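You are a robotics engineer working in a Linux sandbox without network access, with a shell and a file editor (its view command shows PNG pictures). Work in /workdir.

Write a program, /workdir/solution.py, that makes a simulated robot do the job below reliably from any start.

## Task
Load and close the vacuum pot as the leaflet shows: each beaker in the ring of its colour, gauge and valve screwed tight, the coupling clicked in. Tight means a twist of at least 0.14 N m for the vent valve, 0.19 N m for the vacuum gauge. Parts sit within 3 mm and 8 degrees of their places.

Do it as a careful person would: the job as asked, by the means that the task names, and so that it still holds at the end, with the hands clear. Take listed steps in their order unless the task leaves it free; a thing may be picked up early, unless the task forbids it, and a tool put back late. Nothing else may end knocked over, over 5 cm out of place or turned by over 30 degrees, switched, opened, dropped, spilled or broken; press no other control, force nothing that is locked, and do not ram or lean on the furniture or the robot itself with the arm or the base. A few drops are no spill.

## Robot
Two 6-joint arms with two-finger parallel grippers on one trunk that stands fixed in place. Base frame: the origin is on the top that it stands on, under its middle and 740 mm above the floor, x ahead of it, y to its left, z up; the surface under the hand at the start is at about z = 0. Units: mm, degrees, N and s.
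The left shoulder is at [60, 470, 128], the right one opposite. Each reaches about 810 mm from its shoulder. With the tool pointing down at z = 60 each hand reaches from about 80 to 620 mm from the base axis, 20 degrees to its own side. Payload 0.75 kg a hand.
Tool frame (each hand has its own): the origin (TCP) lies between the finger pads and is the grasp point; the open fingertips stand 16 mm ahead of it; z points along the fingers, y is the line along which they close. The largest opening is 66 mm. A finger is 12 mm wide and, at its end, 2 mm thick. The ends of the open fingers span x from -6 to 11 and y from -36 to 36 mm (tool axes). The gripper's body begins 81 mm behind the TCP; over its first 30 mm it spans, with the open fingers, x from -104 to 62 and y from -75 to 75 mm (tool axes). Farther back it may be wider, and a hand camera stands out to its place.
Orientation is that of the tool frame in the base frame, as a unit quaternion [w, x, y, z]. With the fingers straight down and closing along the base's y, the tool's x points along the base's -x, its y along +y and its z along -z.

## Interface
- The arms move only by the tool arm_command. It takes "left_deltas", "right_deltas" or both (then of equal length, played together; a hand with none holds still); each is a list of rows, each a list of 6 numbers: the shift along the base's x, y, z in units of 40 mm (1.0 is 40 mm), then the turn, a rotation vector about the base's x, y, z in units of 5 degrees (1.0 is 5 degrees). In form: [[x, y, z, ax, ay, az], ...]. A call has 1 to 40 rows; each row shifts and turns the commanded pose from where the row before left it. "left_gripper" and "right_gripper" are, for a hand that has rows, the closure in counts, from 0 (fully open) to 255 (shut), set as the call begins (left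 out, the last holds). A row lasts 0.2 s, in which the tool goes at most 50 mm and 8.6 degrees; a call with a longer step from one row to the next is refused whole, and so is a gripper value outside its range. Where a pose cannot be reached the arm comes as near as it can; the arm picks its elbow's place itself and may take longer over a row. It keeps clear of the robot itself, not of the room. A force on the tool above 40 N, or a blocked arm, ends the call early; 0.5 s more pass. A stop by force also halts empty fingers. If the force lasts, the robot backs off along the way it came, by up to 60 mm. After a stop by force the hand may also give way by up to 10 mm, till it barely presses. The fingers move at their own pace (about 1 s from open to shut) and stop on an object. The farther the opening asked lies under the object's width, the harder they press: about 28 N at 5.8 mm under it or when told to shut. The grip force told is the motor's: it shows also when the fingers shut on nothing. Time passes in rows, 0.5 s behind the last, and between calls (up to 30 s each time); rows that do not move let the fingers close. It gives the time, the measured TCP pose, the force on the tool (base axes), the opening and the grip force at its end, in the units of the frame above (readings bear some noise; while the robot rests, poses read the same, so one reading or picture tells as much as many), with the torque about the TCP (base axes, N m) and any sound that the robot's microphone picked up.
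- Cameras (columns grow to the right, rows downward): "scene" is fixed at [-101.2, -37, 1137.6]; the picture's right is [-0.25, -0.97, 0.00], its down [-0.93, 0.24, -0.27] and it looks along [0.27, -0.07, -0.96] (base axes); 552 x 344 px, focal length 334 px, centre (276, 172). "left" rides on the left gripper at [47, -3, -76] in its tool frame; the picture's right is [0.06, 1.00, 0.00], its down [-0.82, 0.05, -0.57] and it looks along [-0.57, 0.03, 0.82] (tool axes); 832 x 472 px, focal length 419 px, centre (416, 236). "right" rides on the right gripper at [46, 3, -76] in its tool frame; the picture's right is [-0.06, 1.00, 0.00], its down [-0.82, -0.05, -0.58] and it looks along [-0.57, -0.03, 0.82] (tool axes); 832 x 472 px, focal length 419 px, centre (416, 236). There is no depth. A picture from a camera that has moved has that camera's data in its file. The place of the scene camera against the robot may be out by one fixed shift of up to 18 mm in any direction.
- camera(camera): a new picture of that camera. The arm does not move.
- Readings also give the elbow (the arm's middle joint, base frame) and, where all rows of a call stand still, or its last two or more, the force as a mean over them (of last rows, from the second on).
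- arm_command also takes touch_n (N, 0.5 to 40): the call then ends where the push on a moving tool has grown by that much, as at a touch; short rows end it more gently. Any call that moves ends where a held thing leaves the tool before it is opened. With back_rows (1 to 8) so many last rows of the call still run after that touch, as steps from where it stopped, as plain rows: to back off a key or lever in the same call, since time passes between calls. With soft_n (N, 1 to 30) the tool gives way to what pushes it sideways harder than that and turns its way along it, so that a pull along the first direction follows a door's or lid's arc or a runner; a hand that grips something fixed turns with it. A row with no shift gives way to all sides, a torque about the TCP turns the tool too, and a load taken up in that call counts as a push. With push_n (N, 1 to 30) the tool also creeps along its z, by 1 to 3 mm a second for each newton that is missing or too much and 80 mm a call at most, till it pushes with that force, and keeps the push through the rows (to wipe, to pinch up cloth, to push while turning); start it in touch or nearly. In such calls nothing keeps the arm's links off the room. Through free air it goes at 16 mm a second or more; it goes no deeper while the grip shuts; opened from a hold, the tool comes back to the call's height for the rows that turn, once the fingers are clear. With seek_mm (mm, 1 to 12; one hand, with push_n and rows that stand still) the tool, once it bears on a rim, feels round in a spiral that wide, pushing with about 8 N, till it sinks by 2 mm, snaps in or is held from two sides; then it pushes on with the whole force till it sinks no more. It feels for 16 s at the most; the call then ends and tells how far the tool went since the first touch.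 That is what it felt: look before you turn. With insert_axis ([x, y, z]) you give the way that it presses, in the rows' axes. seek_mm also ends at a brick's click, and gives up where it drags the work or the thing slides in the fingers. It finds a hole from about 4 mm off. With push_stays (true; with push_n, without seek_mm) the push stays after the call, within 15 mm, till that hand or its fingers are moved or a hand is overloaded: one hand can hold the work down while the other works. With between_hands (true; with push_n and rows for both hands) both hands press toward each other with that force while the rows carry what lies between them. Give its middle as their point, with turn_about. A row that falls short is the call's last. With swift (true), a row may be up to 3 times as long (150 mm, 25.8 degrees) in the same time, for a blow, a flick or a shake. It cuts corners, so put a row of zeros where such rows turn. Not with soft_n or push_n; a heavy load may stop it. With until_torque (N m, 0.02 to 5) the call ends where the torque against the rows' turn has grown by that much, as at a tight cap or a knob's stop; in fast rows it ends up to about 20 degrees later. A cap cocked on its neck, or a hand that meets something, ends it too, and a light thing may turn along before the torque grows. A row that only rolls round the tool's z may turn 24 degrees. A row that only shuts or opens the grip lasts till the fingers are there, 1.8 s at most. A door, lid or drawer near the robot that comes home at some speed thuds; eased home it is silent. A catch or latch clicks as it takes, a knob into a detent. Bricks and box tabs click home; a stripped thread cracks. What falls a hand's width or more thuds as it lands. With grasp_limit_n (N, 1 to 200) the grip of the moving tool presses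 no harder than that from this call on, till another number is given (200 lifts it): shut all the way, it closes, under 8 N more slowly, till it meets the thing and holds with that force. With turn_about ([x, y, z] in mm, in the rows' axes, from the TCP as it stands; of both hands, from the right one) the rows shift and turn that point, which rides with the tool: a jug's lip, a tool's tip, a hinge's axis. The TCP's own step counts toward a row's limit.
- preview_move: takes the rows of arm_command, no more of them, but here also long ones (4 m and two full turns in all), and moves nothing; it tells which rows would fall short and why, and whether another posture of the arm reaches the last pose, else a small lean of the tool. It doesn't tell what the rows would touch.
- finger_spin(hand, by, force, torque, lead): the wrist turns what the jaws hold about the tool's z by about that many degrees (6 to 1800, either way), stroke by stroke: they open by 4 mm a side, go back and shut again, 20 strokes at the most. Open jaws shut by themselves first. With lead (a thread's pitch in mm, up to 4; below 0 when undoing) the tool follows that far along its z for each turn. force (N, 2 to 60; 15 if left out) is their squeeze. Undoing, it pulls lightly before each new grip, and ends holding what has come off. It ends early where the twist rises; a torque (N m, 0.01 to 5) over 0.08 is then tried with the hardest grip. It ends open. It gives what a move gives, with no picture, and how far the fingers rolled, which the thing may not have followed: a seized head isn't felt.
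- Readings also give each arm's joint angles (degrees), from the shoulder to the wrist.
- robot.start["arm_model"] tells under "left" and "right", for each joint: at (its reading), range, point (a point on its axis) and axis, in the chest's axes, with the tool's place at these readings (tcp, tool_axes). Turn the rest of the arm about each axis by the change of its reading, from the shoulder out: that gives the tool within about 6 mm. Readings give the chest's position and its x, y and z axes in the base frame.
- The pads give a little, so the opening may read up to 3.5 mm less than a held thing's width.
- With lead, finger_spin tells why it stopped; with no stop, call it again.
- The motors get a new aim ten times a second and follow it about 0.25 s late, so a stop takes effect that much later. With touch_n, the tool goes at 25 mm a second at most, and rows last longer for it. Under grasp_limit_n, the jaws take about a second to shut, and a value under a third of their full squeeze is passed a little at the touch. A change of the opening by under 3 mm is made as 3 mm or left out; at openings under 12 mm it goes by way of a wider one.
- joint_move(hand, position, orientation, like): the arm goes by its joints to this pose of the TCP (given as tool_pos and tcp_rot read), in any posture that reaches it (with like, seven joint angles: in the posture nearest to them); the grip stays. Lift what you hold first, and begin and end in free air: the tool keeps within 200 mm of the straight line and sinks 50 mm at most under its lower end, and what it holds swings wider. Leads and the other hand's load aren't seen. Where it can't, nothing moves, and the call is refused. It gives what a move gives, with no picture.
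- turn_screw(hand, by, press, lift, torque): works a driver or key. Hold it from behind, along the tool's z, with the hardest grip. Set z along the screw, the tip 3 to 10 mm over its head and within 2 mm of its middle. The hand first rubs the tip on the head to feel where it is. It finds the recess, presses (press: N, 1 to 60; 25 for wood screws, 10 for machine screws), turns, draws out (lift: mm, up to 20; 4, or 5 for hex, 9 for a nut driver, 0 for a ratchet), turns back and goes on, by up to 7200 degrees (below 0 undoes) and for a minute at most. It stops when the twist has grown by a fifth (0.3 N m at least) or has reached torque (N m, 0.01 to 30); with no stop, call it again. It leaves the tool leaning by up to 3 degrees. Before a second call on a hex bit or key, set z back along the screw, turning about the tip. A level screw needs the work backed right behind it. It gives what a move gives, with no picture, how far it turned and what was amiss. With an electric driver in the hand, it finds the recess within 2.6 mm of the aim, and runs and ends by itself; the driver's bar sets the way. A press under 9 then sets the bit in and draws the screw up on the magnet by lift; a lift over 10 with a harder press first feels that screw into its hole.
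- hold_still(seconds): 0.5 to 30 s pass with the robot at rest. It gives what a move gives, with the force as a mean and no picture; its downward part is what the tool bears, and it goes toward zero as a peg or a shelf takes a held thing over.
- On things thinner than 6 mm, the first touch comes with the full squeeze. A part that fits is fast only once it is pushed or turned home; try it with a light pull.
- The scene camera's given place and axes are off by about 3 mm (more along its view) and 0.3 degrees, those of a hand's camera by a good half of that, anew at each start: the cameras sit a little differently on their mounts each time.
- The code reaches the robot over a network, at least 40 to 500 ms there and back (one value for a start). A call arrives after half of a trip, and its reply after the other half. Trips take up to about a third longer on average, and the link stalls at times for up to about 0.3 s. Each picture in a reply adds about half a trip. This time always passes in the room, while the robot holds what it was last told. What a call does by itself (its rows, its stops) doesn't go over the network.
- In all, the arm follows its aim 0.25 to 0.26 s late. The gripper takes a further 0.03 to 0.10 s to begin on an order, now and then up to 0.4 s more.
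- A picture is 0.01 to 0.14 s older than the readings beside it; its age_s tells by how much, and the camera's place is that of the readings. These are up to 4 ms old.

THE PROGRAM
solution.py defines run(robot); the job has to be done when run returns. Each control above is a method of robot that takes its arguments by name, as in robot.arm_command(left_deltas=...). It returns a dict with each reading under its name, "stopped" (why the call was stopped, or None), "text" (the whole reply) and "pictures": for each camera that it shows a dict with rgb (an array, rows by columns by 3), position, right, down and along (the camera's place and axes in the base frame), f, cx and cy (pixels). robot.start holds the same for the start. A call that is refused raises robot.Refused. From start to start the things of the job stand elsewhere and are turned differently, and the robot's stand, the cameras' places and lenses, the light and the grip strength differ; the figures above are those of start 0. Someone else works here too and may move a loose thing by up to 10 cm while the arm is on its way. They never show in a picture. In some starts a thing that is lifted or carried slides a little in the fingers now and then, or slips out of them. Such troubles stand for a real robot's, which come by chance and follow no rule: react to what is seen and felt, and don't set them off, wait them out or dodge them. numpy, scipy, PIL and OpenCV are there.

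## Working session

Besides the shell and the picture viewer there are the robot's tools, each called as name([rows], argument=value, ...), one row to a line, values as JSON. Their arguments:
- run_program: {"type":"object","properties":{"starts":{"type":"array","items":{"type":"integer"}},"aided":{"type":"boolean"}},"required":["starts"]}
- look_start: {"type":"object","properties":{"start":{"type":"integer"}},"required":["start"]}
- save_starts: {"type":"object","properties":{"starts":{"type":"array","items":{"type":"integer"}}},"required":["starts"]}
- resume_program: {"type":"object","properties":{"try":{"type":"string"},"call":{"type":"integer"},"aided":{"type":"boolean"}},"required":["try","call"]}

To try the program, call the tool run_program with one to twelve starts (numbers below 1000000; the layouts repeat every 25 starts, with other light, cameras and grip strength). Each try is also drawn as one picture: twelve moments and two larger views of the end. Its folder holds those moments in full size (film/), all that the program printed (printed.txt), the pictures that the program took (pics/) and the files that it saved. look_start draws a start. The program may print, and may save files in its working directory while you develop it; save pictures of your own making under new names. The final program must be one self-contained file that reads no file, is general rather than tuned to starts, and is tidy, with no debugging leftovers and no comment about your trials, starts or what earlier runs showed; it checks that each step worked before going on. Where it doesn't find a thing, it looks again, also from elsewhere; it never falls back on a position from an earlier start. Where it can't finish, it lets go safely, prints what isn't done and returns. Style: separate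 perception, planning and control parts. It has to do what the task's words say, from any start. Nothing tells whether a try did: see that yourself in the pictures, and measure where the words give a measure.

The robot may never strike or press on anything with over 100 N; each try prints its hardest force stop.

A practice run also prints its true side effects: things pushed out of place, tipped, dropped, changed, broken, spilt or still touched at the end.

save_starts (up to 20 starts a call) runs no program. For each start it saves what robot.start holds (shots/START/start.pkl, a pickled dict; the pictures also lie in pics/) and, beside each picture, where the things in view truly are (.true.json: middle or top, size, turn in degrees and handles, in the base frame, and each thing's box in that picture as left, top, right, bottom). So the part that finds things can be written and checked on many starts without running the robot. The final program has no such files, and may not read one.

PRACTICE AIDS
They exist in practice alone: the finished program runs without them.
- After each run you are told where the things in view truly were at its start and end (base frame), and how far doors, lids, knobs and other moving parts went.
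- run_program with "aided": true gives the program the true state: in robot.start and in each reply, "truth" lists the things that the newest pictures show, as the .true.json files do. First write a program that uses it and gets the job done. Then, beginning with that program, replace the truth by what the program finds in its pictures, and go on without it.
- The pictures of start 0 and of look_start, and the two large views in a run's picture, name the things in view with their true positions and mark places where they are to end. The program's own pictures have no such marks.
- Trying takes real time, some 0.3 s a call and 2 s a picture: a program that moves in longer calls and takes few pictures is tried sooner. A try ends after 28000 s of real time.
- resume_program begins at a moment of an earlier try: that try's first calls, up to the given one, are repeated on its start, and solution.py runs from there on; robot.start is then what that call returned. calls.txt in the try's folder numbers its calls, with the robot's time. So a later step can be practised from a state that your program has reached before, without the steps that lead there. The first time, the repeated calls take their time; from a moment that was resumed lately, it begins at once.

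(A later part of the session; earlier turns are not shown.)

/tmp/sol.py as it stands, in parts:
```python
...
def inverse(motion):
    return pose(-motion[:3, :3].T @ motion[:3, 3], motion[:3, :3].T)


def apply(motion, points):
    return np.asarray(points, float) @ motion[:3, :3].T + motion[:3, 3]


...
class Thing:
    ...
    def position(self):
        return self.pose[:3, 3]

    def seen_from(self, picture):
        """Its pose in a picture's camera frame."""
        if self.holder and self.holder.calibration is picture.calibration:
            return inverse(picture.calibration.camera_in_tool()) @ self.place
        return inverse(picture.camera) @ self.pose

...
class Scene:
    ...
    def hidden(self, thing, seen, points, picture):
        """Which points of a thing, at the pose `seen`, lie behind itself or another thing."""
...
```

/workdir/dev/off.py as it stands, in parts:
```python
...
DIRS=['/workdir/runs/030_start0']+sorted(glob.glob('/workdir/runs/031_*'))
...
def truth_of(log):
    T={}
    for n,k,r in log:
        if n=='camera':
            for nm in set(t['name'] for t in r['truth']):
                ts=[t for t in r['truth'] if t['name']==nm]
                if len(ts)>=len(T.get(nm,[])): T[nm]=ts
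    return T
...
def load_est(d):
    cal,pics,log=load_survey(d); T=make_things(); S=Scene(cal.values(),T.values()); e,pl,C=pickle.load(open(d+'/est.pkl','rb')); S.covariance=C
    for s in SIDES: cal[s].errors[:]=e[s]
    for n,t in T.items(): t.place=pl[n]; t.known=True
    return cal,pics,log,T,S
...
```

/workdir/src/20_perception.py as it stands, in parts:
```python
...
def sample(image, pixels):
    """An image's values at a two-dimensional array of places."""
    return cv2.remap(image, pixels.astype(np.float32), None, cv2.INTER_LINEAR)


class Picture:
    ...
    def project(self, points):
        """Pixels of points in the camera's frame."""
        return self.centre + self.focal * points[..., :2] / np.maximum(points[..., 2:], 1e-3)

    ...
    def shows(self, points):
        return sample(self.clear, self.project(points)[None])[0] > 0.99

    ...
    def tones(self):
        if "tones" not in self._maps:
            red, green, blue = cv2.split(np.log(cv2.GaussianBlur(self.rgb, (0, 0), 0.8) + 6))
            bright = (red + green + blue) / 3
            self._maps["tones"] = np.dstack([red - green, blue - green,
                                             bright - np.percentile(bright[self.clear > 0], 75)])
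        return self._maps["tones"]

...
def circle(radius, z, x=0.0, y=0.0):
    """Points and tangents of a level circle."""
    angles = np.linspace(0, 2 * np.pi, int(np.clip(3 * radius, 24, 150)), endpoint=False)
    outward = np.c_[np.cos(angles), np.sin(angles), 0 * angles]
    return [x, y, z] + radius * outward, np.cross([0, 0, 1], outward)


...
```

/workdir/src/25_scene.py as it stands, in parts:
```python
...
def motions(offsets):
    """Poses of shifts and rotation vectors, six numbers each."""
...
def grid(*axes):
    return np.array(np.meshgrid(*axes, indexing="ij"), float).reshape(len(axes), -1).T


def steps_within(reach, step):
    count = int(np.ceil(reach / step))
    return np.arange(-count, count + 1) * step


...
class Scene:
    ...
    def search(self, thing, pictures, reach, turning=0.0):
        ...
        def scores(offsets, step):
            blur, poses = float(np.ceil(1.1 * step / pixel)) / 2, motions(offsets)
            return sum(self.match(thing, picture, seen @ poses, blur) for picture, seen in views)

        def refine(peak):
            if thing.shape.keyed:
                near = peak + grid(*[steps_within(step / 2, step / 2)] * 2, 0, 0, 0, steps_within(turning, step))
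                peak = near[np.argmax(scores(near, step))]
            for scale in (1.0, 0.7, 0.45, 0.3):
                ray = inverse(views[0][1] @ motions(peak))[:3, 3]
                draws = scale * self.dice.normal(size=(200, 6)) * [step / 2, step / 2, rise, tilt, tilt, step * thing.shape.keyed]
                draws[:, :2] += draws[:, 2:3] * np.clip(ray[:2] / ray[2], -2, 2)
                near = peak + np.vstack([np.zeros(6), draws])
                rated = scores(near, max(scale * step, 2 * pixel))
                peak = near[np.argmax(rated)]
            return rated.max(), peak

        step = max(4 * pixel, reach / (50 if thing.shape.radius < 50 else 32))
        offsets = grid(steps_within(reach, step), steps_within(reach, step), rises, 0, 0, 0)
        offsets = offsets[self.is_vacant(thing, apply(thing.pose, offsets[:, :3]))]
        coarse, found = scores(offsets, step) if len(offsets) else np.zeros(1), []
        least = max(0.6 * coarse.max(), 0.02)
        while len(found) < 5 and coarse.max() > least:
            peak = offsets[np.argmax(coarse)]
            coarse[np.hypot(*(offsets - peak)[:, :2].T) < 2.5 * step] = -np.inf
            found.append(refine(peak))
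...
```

```bash
cd /workdir; cat runs/024_start12/printed.txt | cut -c1-170 | tail -42; cat runs/029_start12/printed.txt | cut -c1-200 | tail -16; cat runs/010_start12/printed.txt | cut -c1-160 | head -5
```

```text
  TRUE acrylic lid [180.0, -21.0, 90.0] -93.0 0 [68.0, 112.0]
  TRUE vent valve [183.0, 39.0, 123.0] 39.0 0 [102.0, 144.0]
r tight [182.6  39.1 139. ] e  q5 85.4 lag [-0.07  0.24  0.42  0.08 -0.28  1.51] f [ 4.4 16.4  9. ] 0.37 w 24.1 33.2 667.1 
r tight [182.4  39.1 139. ] e  q5 86.9 lag [-0.1   0.25  0.42  0.12 -0.28  1.5 ] f [-0.7 -4.2  0.5] 0.42 w 24.3 33.9 668.0 
r tight [182.3  39.1 138.9] e  q5 88.0 lag [-0.1   0.35  0.22  0.11 -0.1   1.88] f [ 4.3 15.7 11.7] 0.48 w 24.3 32.8 669.0 
  TRUE acrylic lid [180.0, -21.0, 90.0] -93.0 0 [68.0, 112.0]
  TRUE vent valve [183.0, 39.0, 123.0] 39.0 0 [102.0, 144.0]
r tight [182.2  39.1 138.9] e  q5 89.7 lag [-0.11  0.35  0.22  0.11 -0.1   1.71] f [ -3.1 -13.   -0.7] 0.41 w 24.3 32.9 670.3 
r tight [182.   39.2 139. ] e  q5 91.5 lag [-0.13  0.36  0.23  0.1  -0.09  1.42] f [ -4.1 -17.3  -1.9] 0.38 w 24.5 33.0 671.2 
r tight [182.1  39.3 139.2] e  q5 93.1 lag [-0.12  0.34  0.29  0.1  -0.12  1.32] f [ -4.8 -17.1  -3. ] 0.4 w 24.5 33.2 672.2 
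  TRUE acrylic lid [180.0, -21.0, 90.0] -93.0 0 [68.0, 112.0]
  TRUE vent valve [184.0, 39.0, 123.0] 38.0 0 [102.0, 144.0]
r tight [182.2  39.3 139.2] e  q5 94.2 lag [-0.09  0.32  0.34  0.   -0.16  1.71] f [-2.2 -7.8 -0.3] 0.37 w 24.5 33.2 673.5 
r tight [182.1  39.6 139.4] e  q5 96.0 lag [-0.1   0.27  0.45 -0.01 -0.18  1.39] f [ -3.8 -13.9  -1.8] 0.34 w 24.7 33.0 674.5 
r tight [181.9  39.8 139.6] e  q5 98.1 lag [-0.13  0.28  0.47  0.01 -0.17  0.82] f [ -4.3 -12.2  -1.2] 0.19 w 24.5 32.6 675.4 
  TRUE acrylic lid [181.0, -21.0, 90.0] -94.0 0 [68.0, 113.0]
  TRUE vent valve [184.0, 38.0, 124.0] 38.0 0 [103.0, 145.0]
r tight [181.5  40.1 139.6] e  q5 99.6 lag [-0.16  0.25  0.53 -0.01 -0.19  0.8 ] f [ 1.1  5.8 -0.1] 0.22 w 24.5 32.9 676.7 
r tight [181.2  40.1 139.6] e  q5 100.6 lag [-0.2   0.25  0.53 -0.03 -0.19  1.27] f [ 0.3  4.2 -0.4] 0.34 w 24.3 32.8 677.6 
r tight [181.   40.4 139.5] e  q5 101.8 lag [-0.22  0.26  0.51 -0.02 -0.1   1.57] f [ 1.2  4.  -0.4] 0.41 w 24.1 33.2 678.6 
  TRUE acrylic lid [180.0, -21.0, 90.0] -94.0 0 [68.0, 113.0]
  TRUE vent valve [184.0, 38.0, 124.0] 38.0 0 [102.0, 145.0]
r tight [181.   40.9 139.3] e  q5 103.7 lag [-0.23  0.23  0.52 -0.03  0.01  1.17] f [0.5 4.1 0.3] 0.27 w 24.1 33.4 679.8 
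r tight [180.8  41.  139.2] e  q5 105.2 lag [-0.27  0.22  0.53 -0.    0.03  1.18] f [ 0.6  4.9 -0.5] 0.29 w 24.0 32.9 680.8 
r tight [180.7  41.4 139.2] e  q5 106.7 lag [-0.26  0.22  0.52 -0.07  0.13  1.21] f [0.  7.2 0.4] 0.26 w 24.0 32.9 681.8 
  TRUE acrylic lid [180.0, -21.0, 90.0] -94.0 0 [68.0, 112.0]
  TRUE vent valve [184.0, 38.0, 123.0] 38.0 0 [102.0, 144.0]
r tight [180.6  41.4 139.1] e  q5 108.3 lag [-0.26  0.25  0.44 -0.11  0.22  1.09] f [ 3.9 21.4  9.3] 0.28 w 23.8 32.8 683.0 
r tight [180.4  41.7 139.1] e  q5 109.7 lag [-0.29  0.27  0.42 -0.12  0.3   1.21] f [ 3.8 21.6  9.4] 0.32 w 23.8 33.1 684.1 
  TRUE acrylic lid [180.0, -21.0, 90.0] -94.0 0 [68.0, 112.0]
  TRUE vent valve [184.0, 39.0, 123.0] 38.0 0 [102.0, 144.0]
Traceback (most recent call last):
  File "solution.py", line 397, in run
    R.move(P_(35,-320,200,h,20)); robot.note(target='coupling')
    ~~~~~~^^^^^^^^^^^^^^^^^^^^^^
  File "solution.py", line 307, in move
    raise Setback(f"the {self.side} arm cannot reach {np.round(goal[:3, 3])}")
<run_path>.Setback: the right arm cannot reach [  35. -320.  200.]
  TRUE hose coupling [176.0, -82.0, 129.0] -90.0 1 [103.0, 155.0]
r push [176.  -76.8 135.6] e  q5 -14.3 lag [ 0.09  1.22  0.71  0.37 -0.62  0.24] f [ 3.2  9.3 15.7] 0.01 w 16.5 33.0 773.4 
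r push [175.9 -76.9 135.4] e  q5 -14.2 lag [ 0.08  1.42  0.77  0.36 -0.72  0.18] f [ 3.7  8.  17.8] 0.01 w 16.5 32.9 774.4 
r push [176.2 -76.8 134.9] e  q5 -14.2 lag [ 0.11  1.64  0.77  0.37 -0.67  0.17] f [ 3.3  7.4 20. ] -0.01 w 16.5 33.1 775.3 
  TRUE acrylic lid [180.0, -21.0, 90.0] -94.0 0 [68.0, 112.0]
  TRUE hose coupling [176.0, -82.0, 128.0] -90.0 2 [102.0, 155.0]
r push [176.1 -76.9 134.7] e  q5 -14.2 lag [ 0.1   1.92  0.71  0.37 -0.63  0.18] f [ 3.1  6.  21.8] -0.02 w 16.5 32.7 776.6 
r push [176.  -76.8 134.4] e  q5 -14.2 lag [ 0.09  2.07  0.85  0.36 -0.8   0.19] f [ 3.1  7.4 22.7] 0.0 w 16.5 32.7 777.5 
r push [175.9 -75.7 133.7] e  q5 -14.2 lag [ 0.03  2.16  1.    0.37 -0.69  0.23] f [ 3.7  7.3 22.4] 0.04 w 16.5 32.6 778.5 
  TRUE acrylic lid [180.0, -21.0, 90.0] -94.0 0 [68.0, 112.0]
  TRUE hose coupling [176.0, -80.0, 128.0] -90.0 2 [101.0, 154.0]
r push [176.  -75.8 130.8] e  q5 -14.1 lag [ 0.04  2.15  0.83  0.38 -0.53  0.17] f [ 1.9  2.8 16.8] 0.04 w 16.5 33.3 779.8 ['heard: snap']
  TRUE acrylic lid [180.0, -21.0, 90.0] -94.0 0 [68.0, 112.0]
  TRUE hose coupling [176.0, -80.0, 125.0] -90.0 2 [98.0, 151.0]
  TRUE acrylic lid [180.0, -21.0, 90.0] -94.0 0 [68.0, 112.0]
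  TRUE hose coupling [176.0, -80.0, 124.0] -90.0 2 [98.0, 151.0]
grip 54 -> 53.7 0.2 184.4
4 r [ 236. -311.  100.] e [ 0.2  0.5  1.5  0.1 -0.   0. ] dq [ 0.03 -0.1  -0.23  0.03  0.23 -0.  ] f [2.6 2.7 3. ] w 53.7 0.0 193.3
r [ 236.  -311.    85.3] e [-1.8 -1.3  1.1 -0.1  0.1  0. ] dq [ 0.02 -0.44  0.17  0.02  0.45 -0.02] f [0.9 0.8 5.7] w 53.7 0.1 194.2
r [ 236.  -311.    70.7] e [-2.1 -1.4 -0.5 -0.1  0.2  0. ] dq [ 0.01 -0.29  0.38  0.08  0.12 -0.03] f [0.7 0.8 6.2] w 53.7 0.0 195.2
r [ 236. -311.   56.] e [-0.9 -0.8 -0.1  0.2 -0.1  0.6] dq [-0.14 -0.34  0.37  0.19 -0.22 -0.89] f [0.8 1.1 5. ] w 53.7 0.1 196.1
```

```bash
cd /workdir; cat runs/024_start12/printed.txt | cut -c1-150 | grep -v 'acrylic' | head -34 | awk '/TRUE/{print; next}{print $2,$(NF-5),$(NF-4),$(NF-3),$(NF-2),$(NF-1), "|", $0}' | cut -c1-140; grep -E "roll|back|press" runs/020_start12/printed.txt | cut -c1-175 | head -12;  grep -E "roll|tight" runs/017_start12/printed.txt | cut -c1-175 | head -12; head -c 600 runs/024_start12/calls.txt; cat dev/pp.sh dev/lg.py
```

```text
rebase ] -0.03 w 35.7 0.2 | r rebase [181.7  37.8 137.4] e  q5 -149.7 lag [-0.02  1.2  -0.46 -0.02  0.34  0.01] f [ -5.3 -18.9  -6. ] -0.03 
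[182.8 -6.8] -0.04 w 35.7 0.0 | r  [182.8  38.8 139.6] e [ 0.  -0.2  0.6 -0.7 -0.1  1.2] q5 -150.6 lag [-0.01  1.17 -0.58 -0.15  0.25 -0.31]
press 18.6 11.7] 0.01 w 24.1 | r press [183.1  39.4 140.2] e [ 0.3  0.4  1.2 -0.5 -0.2  1.3] q5 -150.7 lag [-0.01  0.07  0.84  0.08 -0.58  0
fast -1.8 0.5] 0.05 w 24.1 | r fast [182.6  38.9 139.2] e [ -0.2  -0.1   0.2  -0.3   0.4 162. ] q5 48.6 lag [-0.03  0.32  0.29 -0.01 -0.21  
  TRUE vent valve [183.0, 39.0, 123.0] 73.0 0 [102.0, 144.0]
tight 6.4] 0.04 w 24.1 33.2 | r tight [182.6  38.9 139.2] e  q5 50.8 lag [-0.03  0.33  0.29  0.01 -0.2   0.08] f [3.6 9.8 6.4] 0.04 w 24.1 3
tight 5.3] 0.06 w 24.1 33.3 | r tight [182.5  38.9 139.2] e  q5 52.2 lag [-0.02  0.35  0.24 -0.03 -0.17  0.18] f [3.2 9.7 5.3] 0.06 w 24.1 3
tight 9.4] 0.03 w 24.1 33.0 | r tight [182.5  38.9 139.2] e  q5 53.3 lag [-0.03  0.35  0.24  0.   -0.16  0.59] f [ 3.5 15.5  9.4] 0.03 w 24.
  TRUE vent valve [183.0, 39.0, 123.0] 69.0 0 [102.0, 144.0]
tight ] 0.07 w 24.1 33.3 | r tight [182.6  38.9 139.2] e  q5 55.1 lag [-0.02  0.36  0.21 -0.02 -0.13  0.28] f [ 3.1 10.8  6. ] 0.07 w 24.1 3
tight ] 0.11 w 24.1 32.8 | r tight [182.5  38.8 139.2] e  q5 56.3 lag [-0.03  0.42  0.13 -0.01 -0.06  0.59] f [1.7 9.3 6. ] 0.11 w 24.1 32.8
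tight 6.1] 0.1 w 24.1 32.8 | r tight [182.5  38.9 139.2] e  q5 58.0 lag [-0.03  0.41  0.13 -0.01 -0.06  0.41] f [ 2.6 10.5  6.1] 0.1 w 24.1 
  TRUE vent valve [183.0, 39.0, 123.0] 64.0 0 [102.0, 144.0]
tight 11.4] 0.11 w 24.1 33.3 | r tight [182.6  38.9 139.2] e  q5 59.2 lag [-0.04  0.6  -0.21  0.03  0.31  0.68] f [ 4.4 19.2 11.4] 0.11 w 24
tight ] 0.15 w 24.1 32.6 | r tight [182.6  38.9 139.2] e  q5 60.8 lag [-0.04  0.63 -0.26  0.02  0.34  0.58] f [-0.4 -4.4  0. ] 0.15 w 24.1 3
tight ] 0.12 w 24.1 33.0 | r tight [182.5  38.9 139.3] e  q5 62.2 lag [-0.04  0.62 -0.22  0.01  0.29  0.68] f [ -4.9 -18.7  -3. ] 0.12 w 24.
  TRUE vent valve [183.0, 39.0, 123.0] 60.0 0 [102.0, 144.0]
tight -2.9] 0.14 w 24.1 32.7 | r tight [182.5  38.9 139.2] e  q5 63.6 lag [-0.07  0.58 -0.15  0.08  0.22  0.78] f [ -4.5 -18.4  -2.9] 0.14 w
tight -2.6] 0.16 w 24.1 33.3 | r tight [182.5  38.9 139.2] e  q5 65.0 lag [-0.06  0.52 -0.07  0.05  0.14  0.89] f [ -4.3 -17.4  -2.6] 0.16 w
tight -3.9] 0.19 w 24.1 33.6 | r tight [182.5  38.9 139.2] e  q5 66.8 lag [-0.06  0.49 -0.01  0.06  0.09  0.61] f [ -5.2 -18.8  -3.9] 0.19 w
  TRUE vent valve [183.0, 39.0, 123.0] 55.0 0 [102.0, 144.0]
tight -2.8] 0.24 w 24.1 33.1 | r tight [182.5  38.9 139.1] e  q5 68.0 lag [-0.07  0.46  0.04  0.08  0.03  0.89] f [ -4.6 -18.5  -2.8] 0.24 w
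tight -0.4] 0.23 w 24.1 32.7 | r tight [182.5  38.9 139.1] e  q5 69.5 lag [-0.04  0.43  0.09 -0.01 -0.    0.9 ] f [ -3.  -12.6  -0.4] 0.23 w
tight 0.4] 0.22 w 24.1 32.7 | r tight [182.5  38.9 139.1] e  q5 70.8 lag [-0.05  0.43  0.1   0.01 -0.01  1.07] f [ -2.5 -10.3   0.4] 0.22 w 
  TRUE vent valve [183.0, 39.0, 123.0] 51.0 0 [102.0, 144.0]
tight 5.9] 0.24 w 24.1 33.2 | r tight [182.5  39.  139.1] e  q5 72.4 lag [-0.07  0.43  0.11  0.07 -0.    0.96] f [ 3.1 10.3  5.9] 0.24 w 24.
tight -3.2] 0.29 w 24.1 32.8 | r tight [182.5  38.9 139.1] e  q5 73.9 lag [-0.08  0.43  0.1   0.1  -0.02  0.96] f [ -3.7 -17.4  -3.2] 0.29 w
tight -0.8] 0.31 w 24.1 33.2 | r tight [182.5  38.9 139.2] e  q5 75.2 lag [-0.04  0.41  0.14  0.   -0.05  1.19] f [ -2.2 -13.6  -0.8] 0.31 w
  TRUE vent valve [183.0, 39.0, 123.0] 47.0 0 [102.0, 144.0]
tight 7.2] 0.31 w 24.1 33.1 | r tight [182.6  39.  139.1] e  q5 76.6 lag [-0.06  0.39  0.17  0.06 -0.06  1.29] f [ 3.3 10.2  7.2] 0.31 w 24.
tight -2.8] 0.25 w 24.1 33.2 | r tight [182.5  38.9 139.1] e  q5 78.0 lag [-0.08  0.37  0.21  0.1  -0.12  1.39] f [ -4.1 -18.   -2.8] 0.25 w
tight -0.1] 0.3 w 24.1 33.2 | r tight [182.5  39.  139. ] e  q5 79.7 lag [-0.08  0.36  0.21  0.09 -0.1   1.19] f [-0.9 -5.1 -0.1] 0.3 w 24.1
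  TRUE vent valve [183.0, 39.0, 123.0] 43.0 0 [102.0, 144.0]
tight 5.2] 0.3 w 24.1 33.0 | r tight [182.5  39.  139. ] e  q5 81.2 lag [-0.07  0.36  0.21  0.08 -0.1   1.19] f [ 3.2 10.1  5.2] 0.3 w 24.1 
r press [183.5  40.9 144.6] e [ 0.1  1.1 -0.9  0.4 -0.   0.1] q5 -149.7 lag [ 0.04  0.29  0.54 -0.02 -0.15  0.27] f [ 4.4 18.3 11.4] -0.01 w 24.8 11.4 531.2 
r roll 299 [182.1  41.  141.9] e [-1.3  1.2 -3.6  0.3 -0.2 61.1] q5 149.5 lag [-0.13  0.32  0.21  0.01  0.12  1.09] f [0.9 8.4 1.8] 0.06 w 24.7 10.6 537.2 
r back [182.   39.  147.7] e [-0.1  0.   1.9  0.2  0.  -0.2] q5 -149.3 lag [ 0.06  1.07 -0.41 -0.16  0.18  0.3 ] f [ -4.8 -18.6  -6. ] -0.03 w 35.7 0.1 555.9 
r press [183.   39.2 148.7] e [ 0.9  0.2  3.   0.5 -0.1 -0.3] q5 -149.3 lag [ 0.07  0.21  0.66  0.09 -0.43 -0.02] f [ 5.2 18.6 11.6] -0.01 w 25.2 9.2 558.1 
r roll 598 [182.4  39.5 147.6] e [ 0.3  0.5  1.8  0.7 -0.6 60.6] q5 149.9 lag [0.02 0.47 0.23 0.05 0.04 0.78] f [ -4.4 -17.6  -2.8] 0.05 w 24.8 8.8 564.2 
r back [181.8  38.9 144.7] e [-0.3 -0.1  0.2 -0.1  0.1  0.1] q5 -149.5 lag [ 0.16  0.85  0.58  0.26  0.02 -0.28] f [ 0.  -2.9  1. ] -0.06 w 35.9 0.1 580.1 
r press [182.3  38.6 142.6] e [ 0.2 -0.4 -1.9  0.1  0.   0.3] q5 -149.8 lag [ 0.05  0.2   0.24  0.02 -0.04  0.26] f [ 5.1 18.4 10.1] 0.01 w 24.8 8.4 582.4 
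r roll 897 [182.9  38.5 141.3] e [ 0.8 -0.5 -3.2  0.1 -0.2 61.1] q5 149.4 lag [0.1  0.29 0.07 0.08 0.17 1.09] f [1.  5.1 1.6] -0.01 w 24.7 9.4 588.4 
r back [182.   38.7 142.9] e [-0.1 -0.3 -0.4 -0.   0.  -0.3] q5 -149.2 lag [ 0.14  1.12 -0.9  -0.2   0.3  -0.01] f [ -4.1 -17.1  -5.7] 0.03 w 35.7 0.1 608.1 
r press [182.8  38.8 142.3] e [ 0.7 -0.2 -1.   0.3 -0.2 -0.3] q5 -149.2 lag [ 0.04  0.27  0.42  0.13 -0.19  0.02] f [1.2 5.8 4.7] -0.03 w 24.7 8.7 610.4 
r roll 1196 [182.9  38.7 141. ] e [ 0.8 -0.3 -2.3  0.4 -0.4 60.6] q5 149.9 lag [0.07 0.47 0.06 0.05 0.15 0.92] f [ 5.1 15.2  9.3] 0.06 w 24.7 9.1 616.4 
r back [182.2  39.1 141.1] e [ 0.1  0.1 -0.9 -0.2  0.   0.2] q5 -149.7 lag [ 0.11  0.91 -0.21  0.31  0.28  0.06] f [2.7 8.8 5. ] -0.02 w 35.7 0.1 632.8 
r roll [181.9 -19.9 146.3] e [  1.3   0.1   2.3  -1.6  -1.1 -98.9] q5 -51.3 lag [ 0.01  1.14  0.2   0.14 -0.27  0.81] f [-0.7  0.3  6.9] 0.02 w 45.4 6.9 402.9 
r roll [181.1 -19.3 144.6] e [  0.5   0.7   0.6   0.5   2.5 161.1] q5 48.7 lag [-0.03  0.95  0.25 -0.02 -0.24  0.79] f [0.6 0.  6.4] 0.03 w 45.4 7.3 404.6 
r roll [181.2 -18.8 144. ] e [ 0.6  1.2 -0.  -1.1  1.4 61. ] q5 148.8 lag [-0.04  0.95  0.29 -0.01 -0.13  0.72] f [1.8 6.2 6.4] 0.02 w 45.4 6.3 406.4 
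r roll [181.3 -19.6 144.6] e [  0.7   0.4  -1.4   0.5   0.4 -99.3] q5 -50.9 lag [ 0.01  0.68  0.4   0.06 -0.08  0.98] f [1.3 3.5 7.8] 0.09 w 45.1 5.0 418.8 
r roll [181.5 -19.6 144.3] e [  0.9   0.4  -1.7  -0.   -0.8 160.5] q5 49.3 lag [ 0.03  0.69  0.41  0.09 -0.09  0.77] f [1.3 2.9 7.4] 0.02 w 45.1 5.7 420.5 
r roll [181.3 -19.9 143.7] e [ 0.7  0.1 -2.3  0.4 -0.3 60.6] q5 149.2 lag [ 0.02  0.72  0.4   0.07 -0.15  0.89] f [1.8 2.8 5.9] 0.03 w 45.1 5.8 422.2 
r roll [181.6 -19.6 141.7] e [  1.    0.4  -3.1   0.8   0.4 -98.6] q5 -51.5 lag [-0.06  0.79  0.4   0.19 -0.18  0.72] f [ 1.8  4.5 10.2] 0.07 w 45.4 7.8 433.8 
r roll [181.1 -19.6 141.2] e [  0.5   0.4  -3.6  -0.1  -1.1 161.5] q5 48.4 lag [-0.05  0.81  0.35  0.03 -0.16  0.82] f [ 2.   6.5 10.5] 0.04 w 45.6 7.7 435.5 
r roll [181.2 -19.5 140.2] e [ 0.6  0.5 -4.5  0.6 -0.6 61.4] q5 148.4 lag [-0.05  0.8   0.33  0.04 -0.06  0.8 ] f [ 2.5  8.3 10.1] 0.05 w 45.4 7.3 437.3 
r roll [181.4 -19.5 141.5] e [  0.8   0.5  -2.    0.4   0.5 -99.4] q5 -50.9 lag [0.1  1.03 0.14 0.17 0.12 0.91] f [0.6 1.3 5.9] 0.03 w 45.1 6.6 449.8 
r roll [181.1 -19.5 141.1] e [  0.5   0.5  -2.4   0.3  -0.7 160.7] q5 49.0 lag [0.08 0.99 0.19 0.13 0.07 0.98] f [1.9 6.  9. ] 0.07 w 45.1 6.8 451.6 
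r roll [181.2 -19.3 140.5] e [ 0.6  0.7 -3.   0.6 -0.3 60.5] q5 149.2 lag [0.09 1.05 0.15 0.11 0.2  0.81] f [-0.6 -4.7  2. ] 0.1 w 45.1 6.8 453.3 
1 3.3 s arm_command
2 6.5 s arm_command
3 10.1 s arm_command
4 11.4 s arm_command
5 15.4 s arm_command
6 16.3 s arm_command
7 17.3 s arm_command
8 18.3 s arm_command
9 19.3 s arm_command
10 20.2 s arm_command
11 21.2 s arm_command
12 23.1 s arm_command
13 25.1 s arm_command
14 25.3 s camera
15 29.1 s arm_command
16 30.1 s arm_command
17 31.1 s arm_command
18 32.0 s arm_command
19 32.2 s camera
20 32.5 s camera
21 33.6 s arm_command
22 34.6 s arm_command
23 35.5 s arm_command
24 36.5 s arm_command
25 37.4 s arm_command
26 37.7 s camera
27 38.1 s camera
28 39.1 s arm_command
29 40.3 s arm_comman#!/bin/bash
sed 's/  */ /g; s/\[ /[/g; s/ \]/]/g' ${1:-$(ls -d /workdir/runs/* | tail -1)}/printed.txt
import pickle,sys,glob
f=sys.argv[1] if len(sys.argv)>1 else sorted(glob.glob('/workdir/runs/*'))[-1]
log=pickle.load(open(f+'/log.pkl','rb'))
for n,k,rep in log[1:]:
    print(n,len(k.get('right_deltas',[])), ' | '.join(l for l in rep.get('text','').split('\n') if not l.startswith(('left','chest','right_tcp','right_ft','right_f','right_e','right joints'))))
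```

```bash
cd /workdir; export OMP_NUM_THREADS=1 OPENBLAS_NUM_THREADS=1; python - <<'E'
s=open('src/25_scene.py').read()
old=s[s.index("        def refine(peak):"):s.index("        step = max(4 * pixel")]
new='''        def refine(peak):
            for scale in (1.0, 0.7, 0.45, 0.3):
                fineness = max(scale * step, 2 * pixel)
                if thing.shape.keyed and scale in (1.0, 0.45):
                    near = grid(*peak[:5], steps_within(turning, fineness))
                    peak = near[np.argmax(scores(near, fineness))]
                ray = inverse(views[0][1] @ motions(peak))[:3, 3]
                draws = scale * self.dice.normal(size=(150, 6)) * [step / 2, step / 2, rise, tilt, tilt, step * thing.shape.keyed]
                draws[:, :2] += draws[:, 2:3] * np.clip(ray[:2] / ray[2], -2, 2)
                near = peak + np.vstack([np.zeros(6), draws])
                rated = scores(near, fineness)
                peak = near[np.argmax(rated)]
            return rated.max(), peak

'''
s=s.replace(old,new)
open('src/25_scene.py','w').write(s)
E
(python /tmp/t1.py 0 7 > /tmp/a.txt 2>&1 &  python /tmp/t1.py 7 13 > /tmp/b.txt 2>&1; wait); cat /tmp/a.txt /tmp/b.txt | cut -c1-260
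```

```text
rt0 t 41 11  pot[.2/.14] car[.89/.89] lid[.97] red[.89/.87] red[.91/.87] gau[.53/.49] val[.39/.38] cou[.91/.89] pl1[.59] pl2[.52]
    err 0.1/0.3 0.8/0.1 0.5/0.2 0.1 0.1 0.1 0.2 0.2 0.8 0.1 0.1 n 69 rej [('coupling', 141), ('coupling', 261), ('gauge', 108), ('coupling', 51)] med 1.6
101 t 58 15  pot[.16/.1] car[.92/.89] lid[.97] red[.27/.27] red[.91/.91] gau[.28/.26] val[.82] cou[.89/.6] pl1[.58] pl2[.5]
    err 0.1/-0.1 0.4/-0.3 0.5/-0.4 0.1 0.1 0.1 0.2 0.1 0.1 0.1 0.1 n 76 rej [('valve', 30)] med 1.6
102 t 53 14  pot[.18/.13] car[.78/.77] lid[.98] red[1.13/1.13] red[.82/.77] gau[1.16] val[1.23] cou[.73/.65] pl1[.55] pl2[.52]
    err 0.5/-0.1 0.2/0.4 0.1/0.4 0.3 0.2 0.5 0.3 0.3 0.1 0.3 0.4 n 70 rej [('coupling', 43)] med 1.9
103 t 54 16  pot[.51] car[.94/.93] lid[.91] red[.44/.43] red[.88/.87] gau[.31/.3] val[1.1] cou[.88/.82] pl1[.57] pl2[.5]
    err 0.5/-0.5 0.2/-0.2 0.7/-0.2 0.0 0.1 0.1 0.3 0.2 0.2 0.0 0.0 n 73 rej [('valve', 63)] med 2.2
104 t 54 15  pot[.16/.12] car[.89/.8] lid[1.0] red[.65/.64] red[.69/.69] gau[.38/.37] val[1.02] cou[.88/.7] pl1[.53] pl2[.44]
    err 0.3/0.0 0.7/-0.2 0.6/-0.2 0.3 0.5 0.4 0.4 0.5 0.6 0.5 0.5 n 72 rej [('valve', 35), ('valve', 36)] med 1.6
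105 t 56 15  pot[.49] car[.83/.83] lid[1.03] red[.51/.5] red[.88/.88] gau[.72/.67] val[1.22] cou[.19/.18] pl1[.59] pl2[.5]
    err 0.7/0.3 0.8/-0.2 0.2/-0.2 0.4 0.4 0.6 0.1 0.4 0.6 0.1 0.5 n 71 rej [] med 1.6
106 t 51 13  pot[.16/.12] car[.88/.87] lid[.97] red[.88/.84] red[.69/.69] gau[.74/.73] val[.9] cou[.92/.92] pl1[.57] pl2[.48]
    err 0.4/0.3 0.1/-0.4 0.0/-0.4 0.2 0.2 0.2 0.2 0.1 0.3 0.1 0.1 n 65 rej [] med 2.0
107 t 42 12  pot[.48] car[.78/.77] lid[.94] red[.66/.66] red[.65/.62] gau[.33/.33] val[1.02] cou[.88/.69] pl1[.66] pl2[.44]
    err 0.4/0.3 0.4/-0.4 0.3/-0.0 0.1 0.0 0.1 0.3 0.2 0.3 0.0 0.1 n 68 rej [('valve', 44)] med 1.5
108 t 60 15  pot[.58] car[.82/.82] lid[.89] red[.84/.84] red[.25/.25] gau[.89/.87] val[1.24] cou[.95/.73] pl1[.61] pl2[.52]
    err 0.5/-0.1 0.1/-0.0 0.4/-0.0 0.4 0.4 0.7 0.4 0.3 0.7 0.3 0.1 n 68 rej [('valve', 80)] med 2.4
109 t 51 14  pot[.15/.09] car[.79/.78] lid[.92] red[.7/.7] red[.7/.69] gau[.37/.36] val[1.07] cou[.88/.71] pl1[.56] pl2[.46]
    err 0.2/0.1 0.1/0.1 0.2/0.1 0.5 0.3 0.4 0.3 0.2 0.3 0.3 0.4 n 69 rej [('valve', 40), ('valve', 53)] med 1.5
110 t 54 15  pot[.17/.12] car[.84/.84] lid[1.06] red[.65/.64] red[.89/.85] gau[.54/.51] val[.74/.41] cou[.94/.87] pl1[.59] pl2[.5]
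    err 0.5/0.2 0.2/0.2 0.3/0.3 0.0 0.1 0.1 0.2 0.1 0.1 0.0 0.1 n 69 rej [] med 1.7
111 t 53 15  pot[.13/.08] car[.88/.88] lid[1.03] red[.75/.72] red[.13/.13] gau[.19/.19] val[1.05] cou[.84/.84] pl1[.51] pl2[.41]
    err 0.1/0.7 0.1/0.2 0.6/0.2 0.0 0.3 0.3 0.3 0.4 0.4 0.3 0.3 n 74 rej [] med 1.9
112 t 55 14  pot[.21/.14] car[.9/.89] lid[1.02] red[.68/.66] red[.85/.82] gau[.41/.38] val[.43/.4] cou[.91/.82] pl1[.55] pl2[.47]
    err 0.2/0.1 0.4/-0.0 0.2/0.0 0.2 0.2 0.2 0.4 0.4 0.0 0.1 0.0 n 68 rej [('coupling', 42)] med 1.9
```

```bash
cd /workdir; export OMP_NUM_THREADS=1 OPENBLAS_NUM_THREADS=1; cat > /tmp/t2.py <<'E'
exec(open('/workdir/dev/off.py').read())
D={}
for d in DIRS:
    cal,pics,log,T,S=load_est(d); tr=truth_of(log); B={'pl1':[],'pl2':[]}
    for p in pics:
        for n,t in T.items():
            se=t.seen_from(p)
            pats=list(t.shape.patches)
            if n in B: pats=[('resin',np.vstack([circle(r,40.4)[0] for r in (5,10,14)]))]
            for c,pts in pats:
                ok=p.shows(apply(se,pts))&~S.hidden(t,se,pts+[0,0,.5],p)
                if ok.mean()<.5: 
                    if n in B: B[n].append(np.nan)
                    continue
                v=sample(p.tones(),p.project(apply(se,pts[ok]))[None])[0]
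                if n in B: B[n].append(np.percentile(v[:,2],30))
                else: D.setdefault((c,n.rstrip('12')),[]).append(np.median(v,axis=0))
    w='pl1' if np.hypot(*(T['pl1'].position[:2]-tr['white resin beaker'][0]['centre'][:2]))<5 else 'pl2'
    df=(np.array(B['pl1'])-B['pl2'])*(1 if w=='pl1' else -1); print(d[-3:],'white-grey',df[df==df],'white',np.nanmedian(B[w]).round(2))
for k,v in D.items(): v=np.array(v); print(k,len(v),np.percentile(v,[2,50,98],axis=0).T.ravel())
E
python /tmp/t2.py
```

```text
rt0 white-grey [0.65 0.35 0.47 0.44 0.25 0.34] white 0.15
101 white-grey [0.63 0.44 0.43 0.37 0.26 0.36] white 0.17
102 white-grey [0.49 0.36 0.41 0.49 0.13 0.33] white 0.18
103 white-grey [0.57 0.39 0.44 0.4  0.28 0.37] white 0.19
104 white-grey [0.65 0.42 0.44 0.38 0.33 0.36] white 0.23
105 white-grey [0.64 0.33 0.44 0.43 0.34 0.37] white 0.19
106 white-grey [0.52 0.42 0.45 0.4  0.26 0.34] white 0.16
107 white-grey [0.72 0.4  0.45 0.37 0.3  0.34] white 0.18
108 white-grey [0.52 0.44 0.42 0.4  0.3  0.36] white 0.23
109 white-grey [0.71 0.42 0.43 0.36 0.29 0.37] white 0.18
110 white-grey [0.65 0.35 0.46 0.44 0.28 0.34] white 0.2
111 white-grey [0.69 0.37 0.45 0.36 0.33 0.36] white 0.21
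112 white-grey [0.55 0.33 0.44 0.47 0.26 0.33] white 0.16
('teal', 'carrier') 82 [-0.33 -0.17 -0.07 -0.04 -0.    0.04 -0.67 -0.46 -0.24]
('red', 'carrier') 184 [ 0.51  0.82  1.11 -0.03  0.02  0.08 -0.58 -0.4  -0.12]
('red', 'lid') 56 [ 0.34  0.82  0.99 -0.01  0.04  0.11 -0.77 -0.52 -0.22]
('blue', 'lid') 82 [-0.42 -0.34 -0.18  0.27  0.38  0.44 -0.69 -0.4  -0.25]
('white', 'carrier') 61 [-0.02  0.    0.02 -0.04 -0.    0.01  0.21  0.35  0.46]
('orange', 'ring') 87 [ 0.64  0.72  0.8  -0.51 -0.44 -0.35 -0.59 -0.39 -0.28]
('red', 'red') 142 [ 0.31  1.23  1.6  -0.03  0.05  0.15 -1.03 -0.68 -0.07]
('blue', 'coupling') 47 [-0.52 -0.36 -0.12  0.22  0.4   0.46 -0.96 -0.6  -0.26]
('brass', 'coupling') 45 [ 0.14  0.28  0.37 -1.24 -1.02 -0.86 -1.51 -0.87 -0.05]
('red', 'valve') 67 [ 0.53  1.05  1.35 -0.04  0.03  0.08 -1.29 -0.62 -0.22]
('brass', 'valve') 66 [ 0.01  0.29  0.48 -1.29 -0.8  -0.22 -1.42 -0.55  0.34]
('white', 'gauge') 56 [-0.01  0.02  0.06 -0.08 -0.04 -0.   -0.    0.34  0.45]
('black', 'gauge') 59 [-0.01  0.04  0.12 -0.1  -0.05  0.   -1.42 -0.67 -0.51]
```

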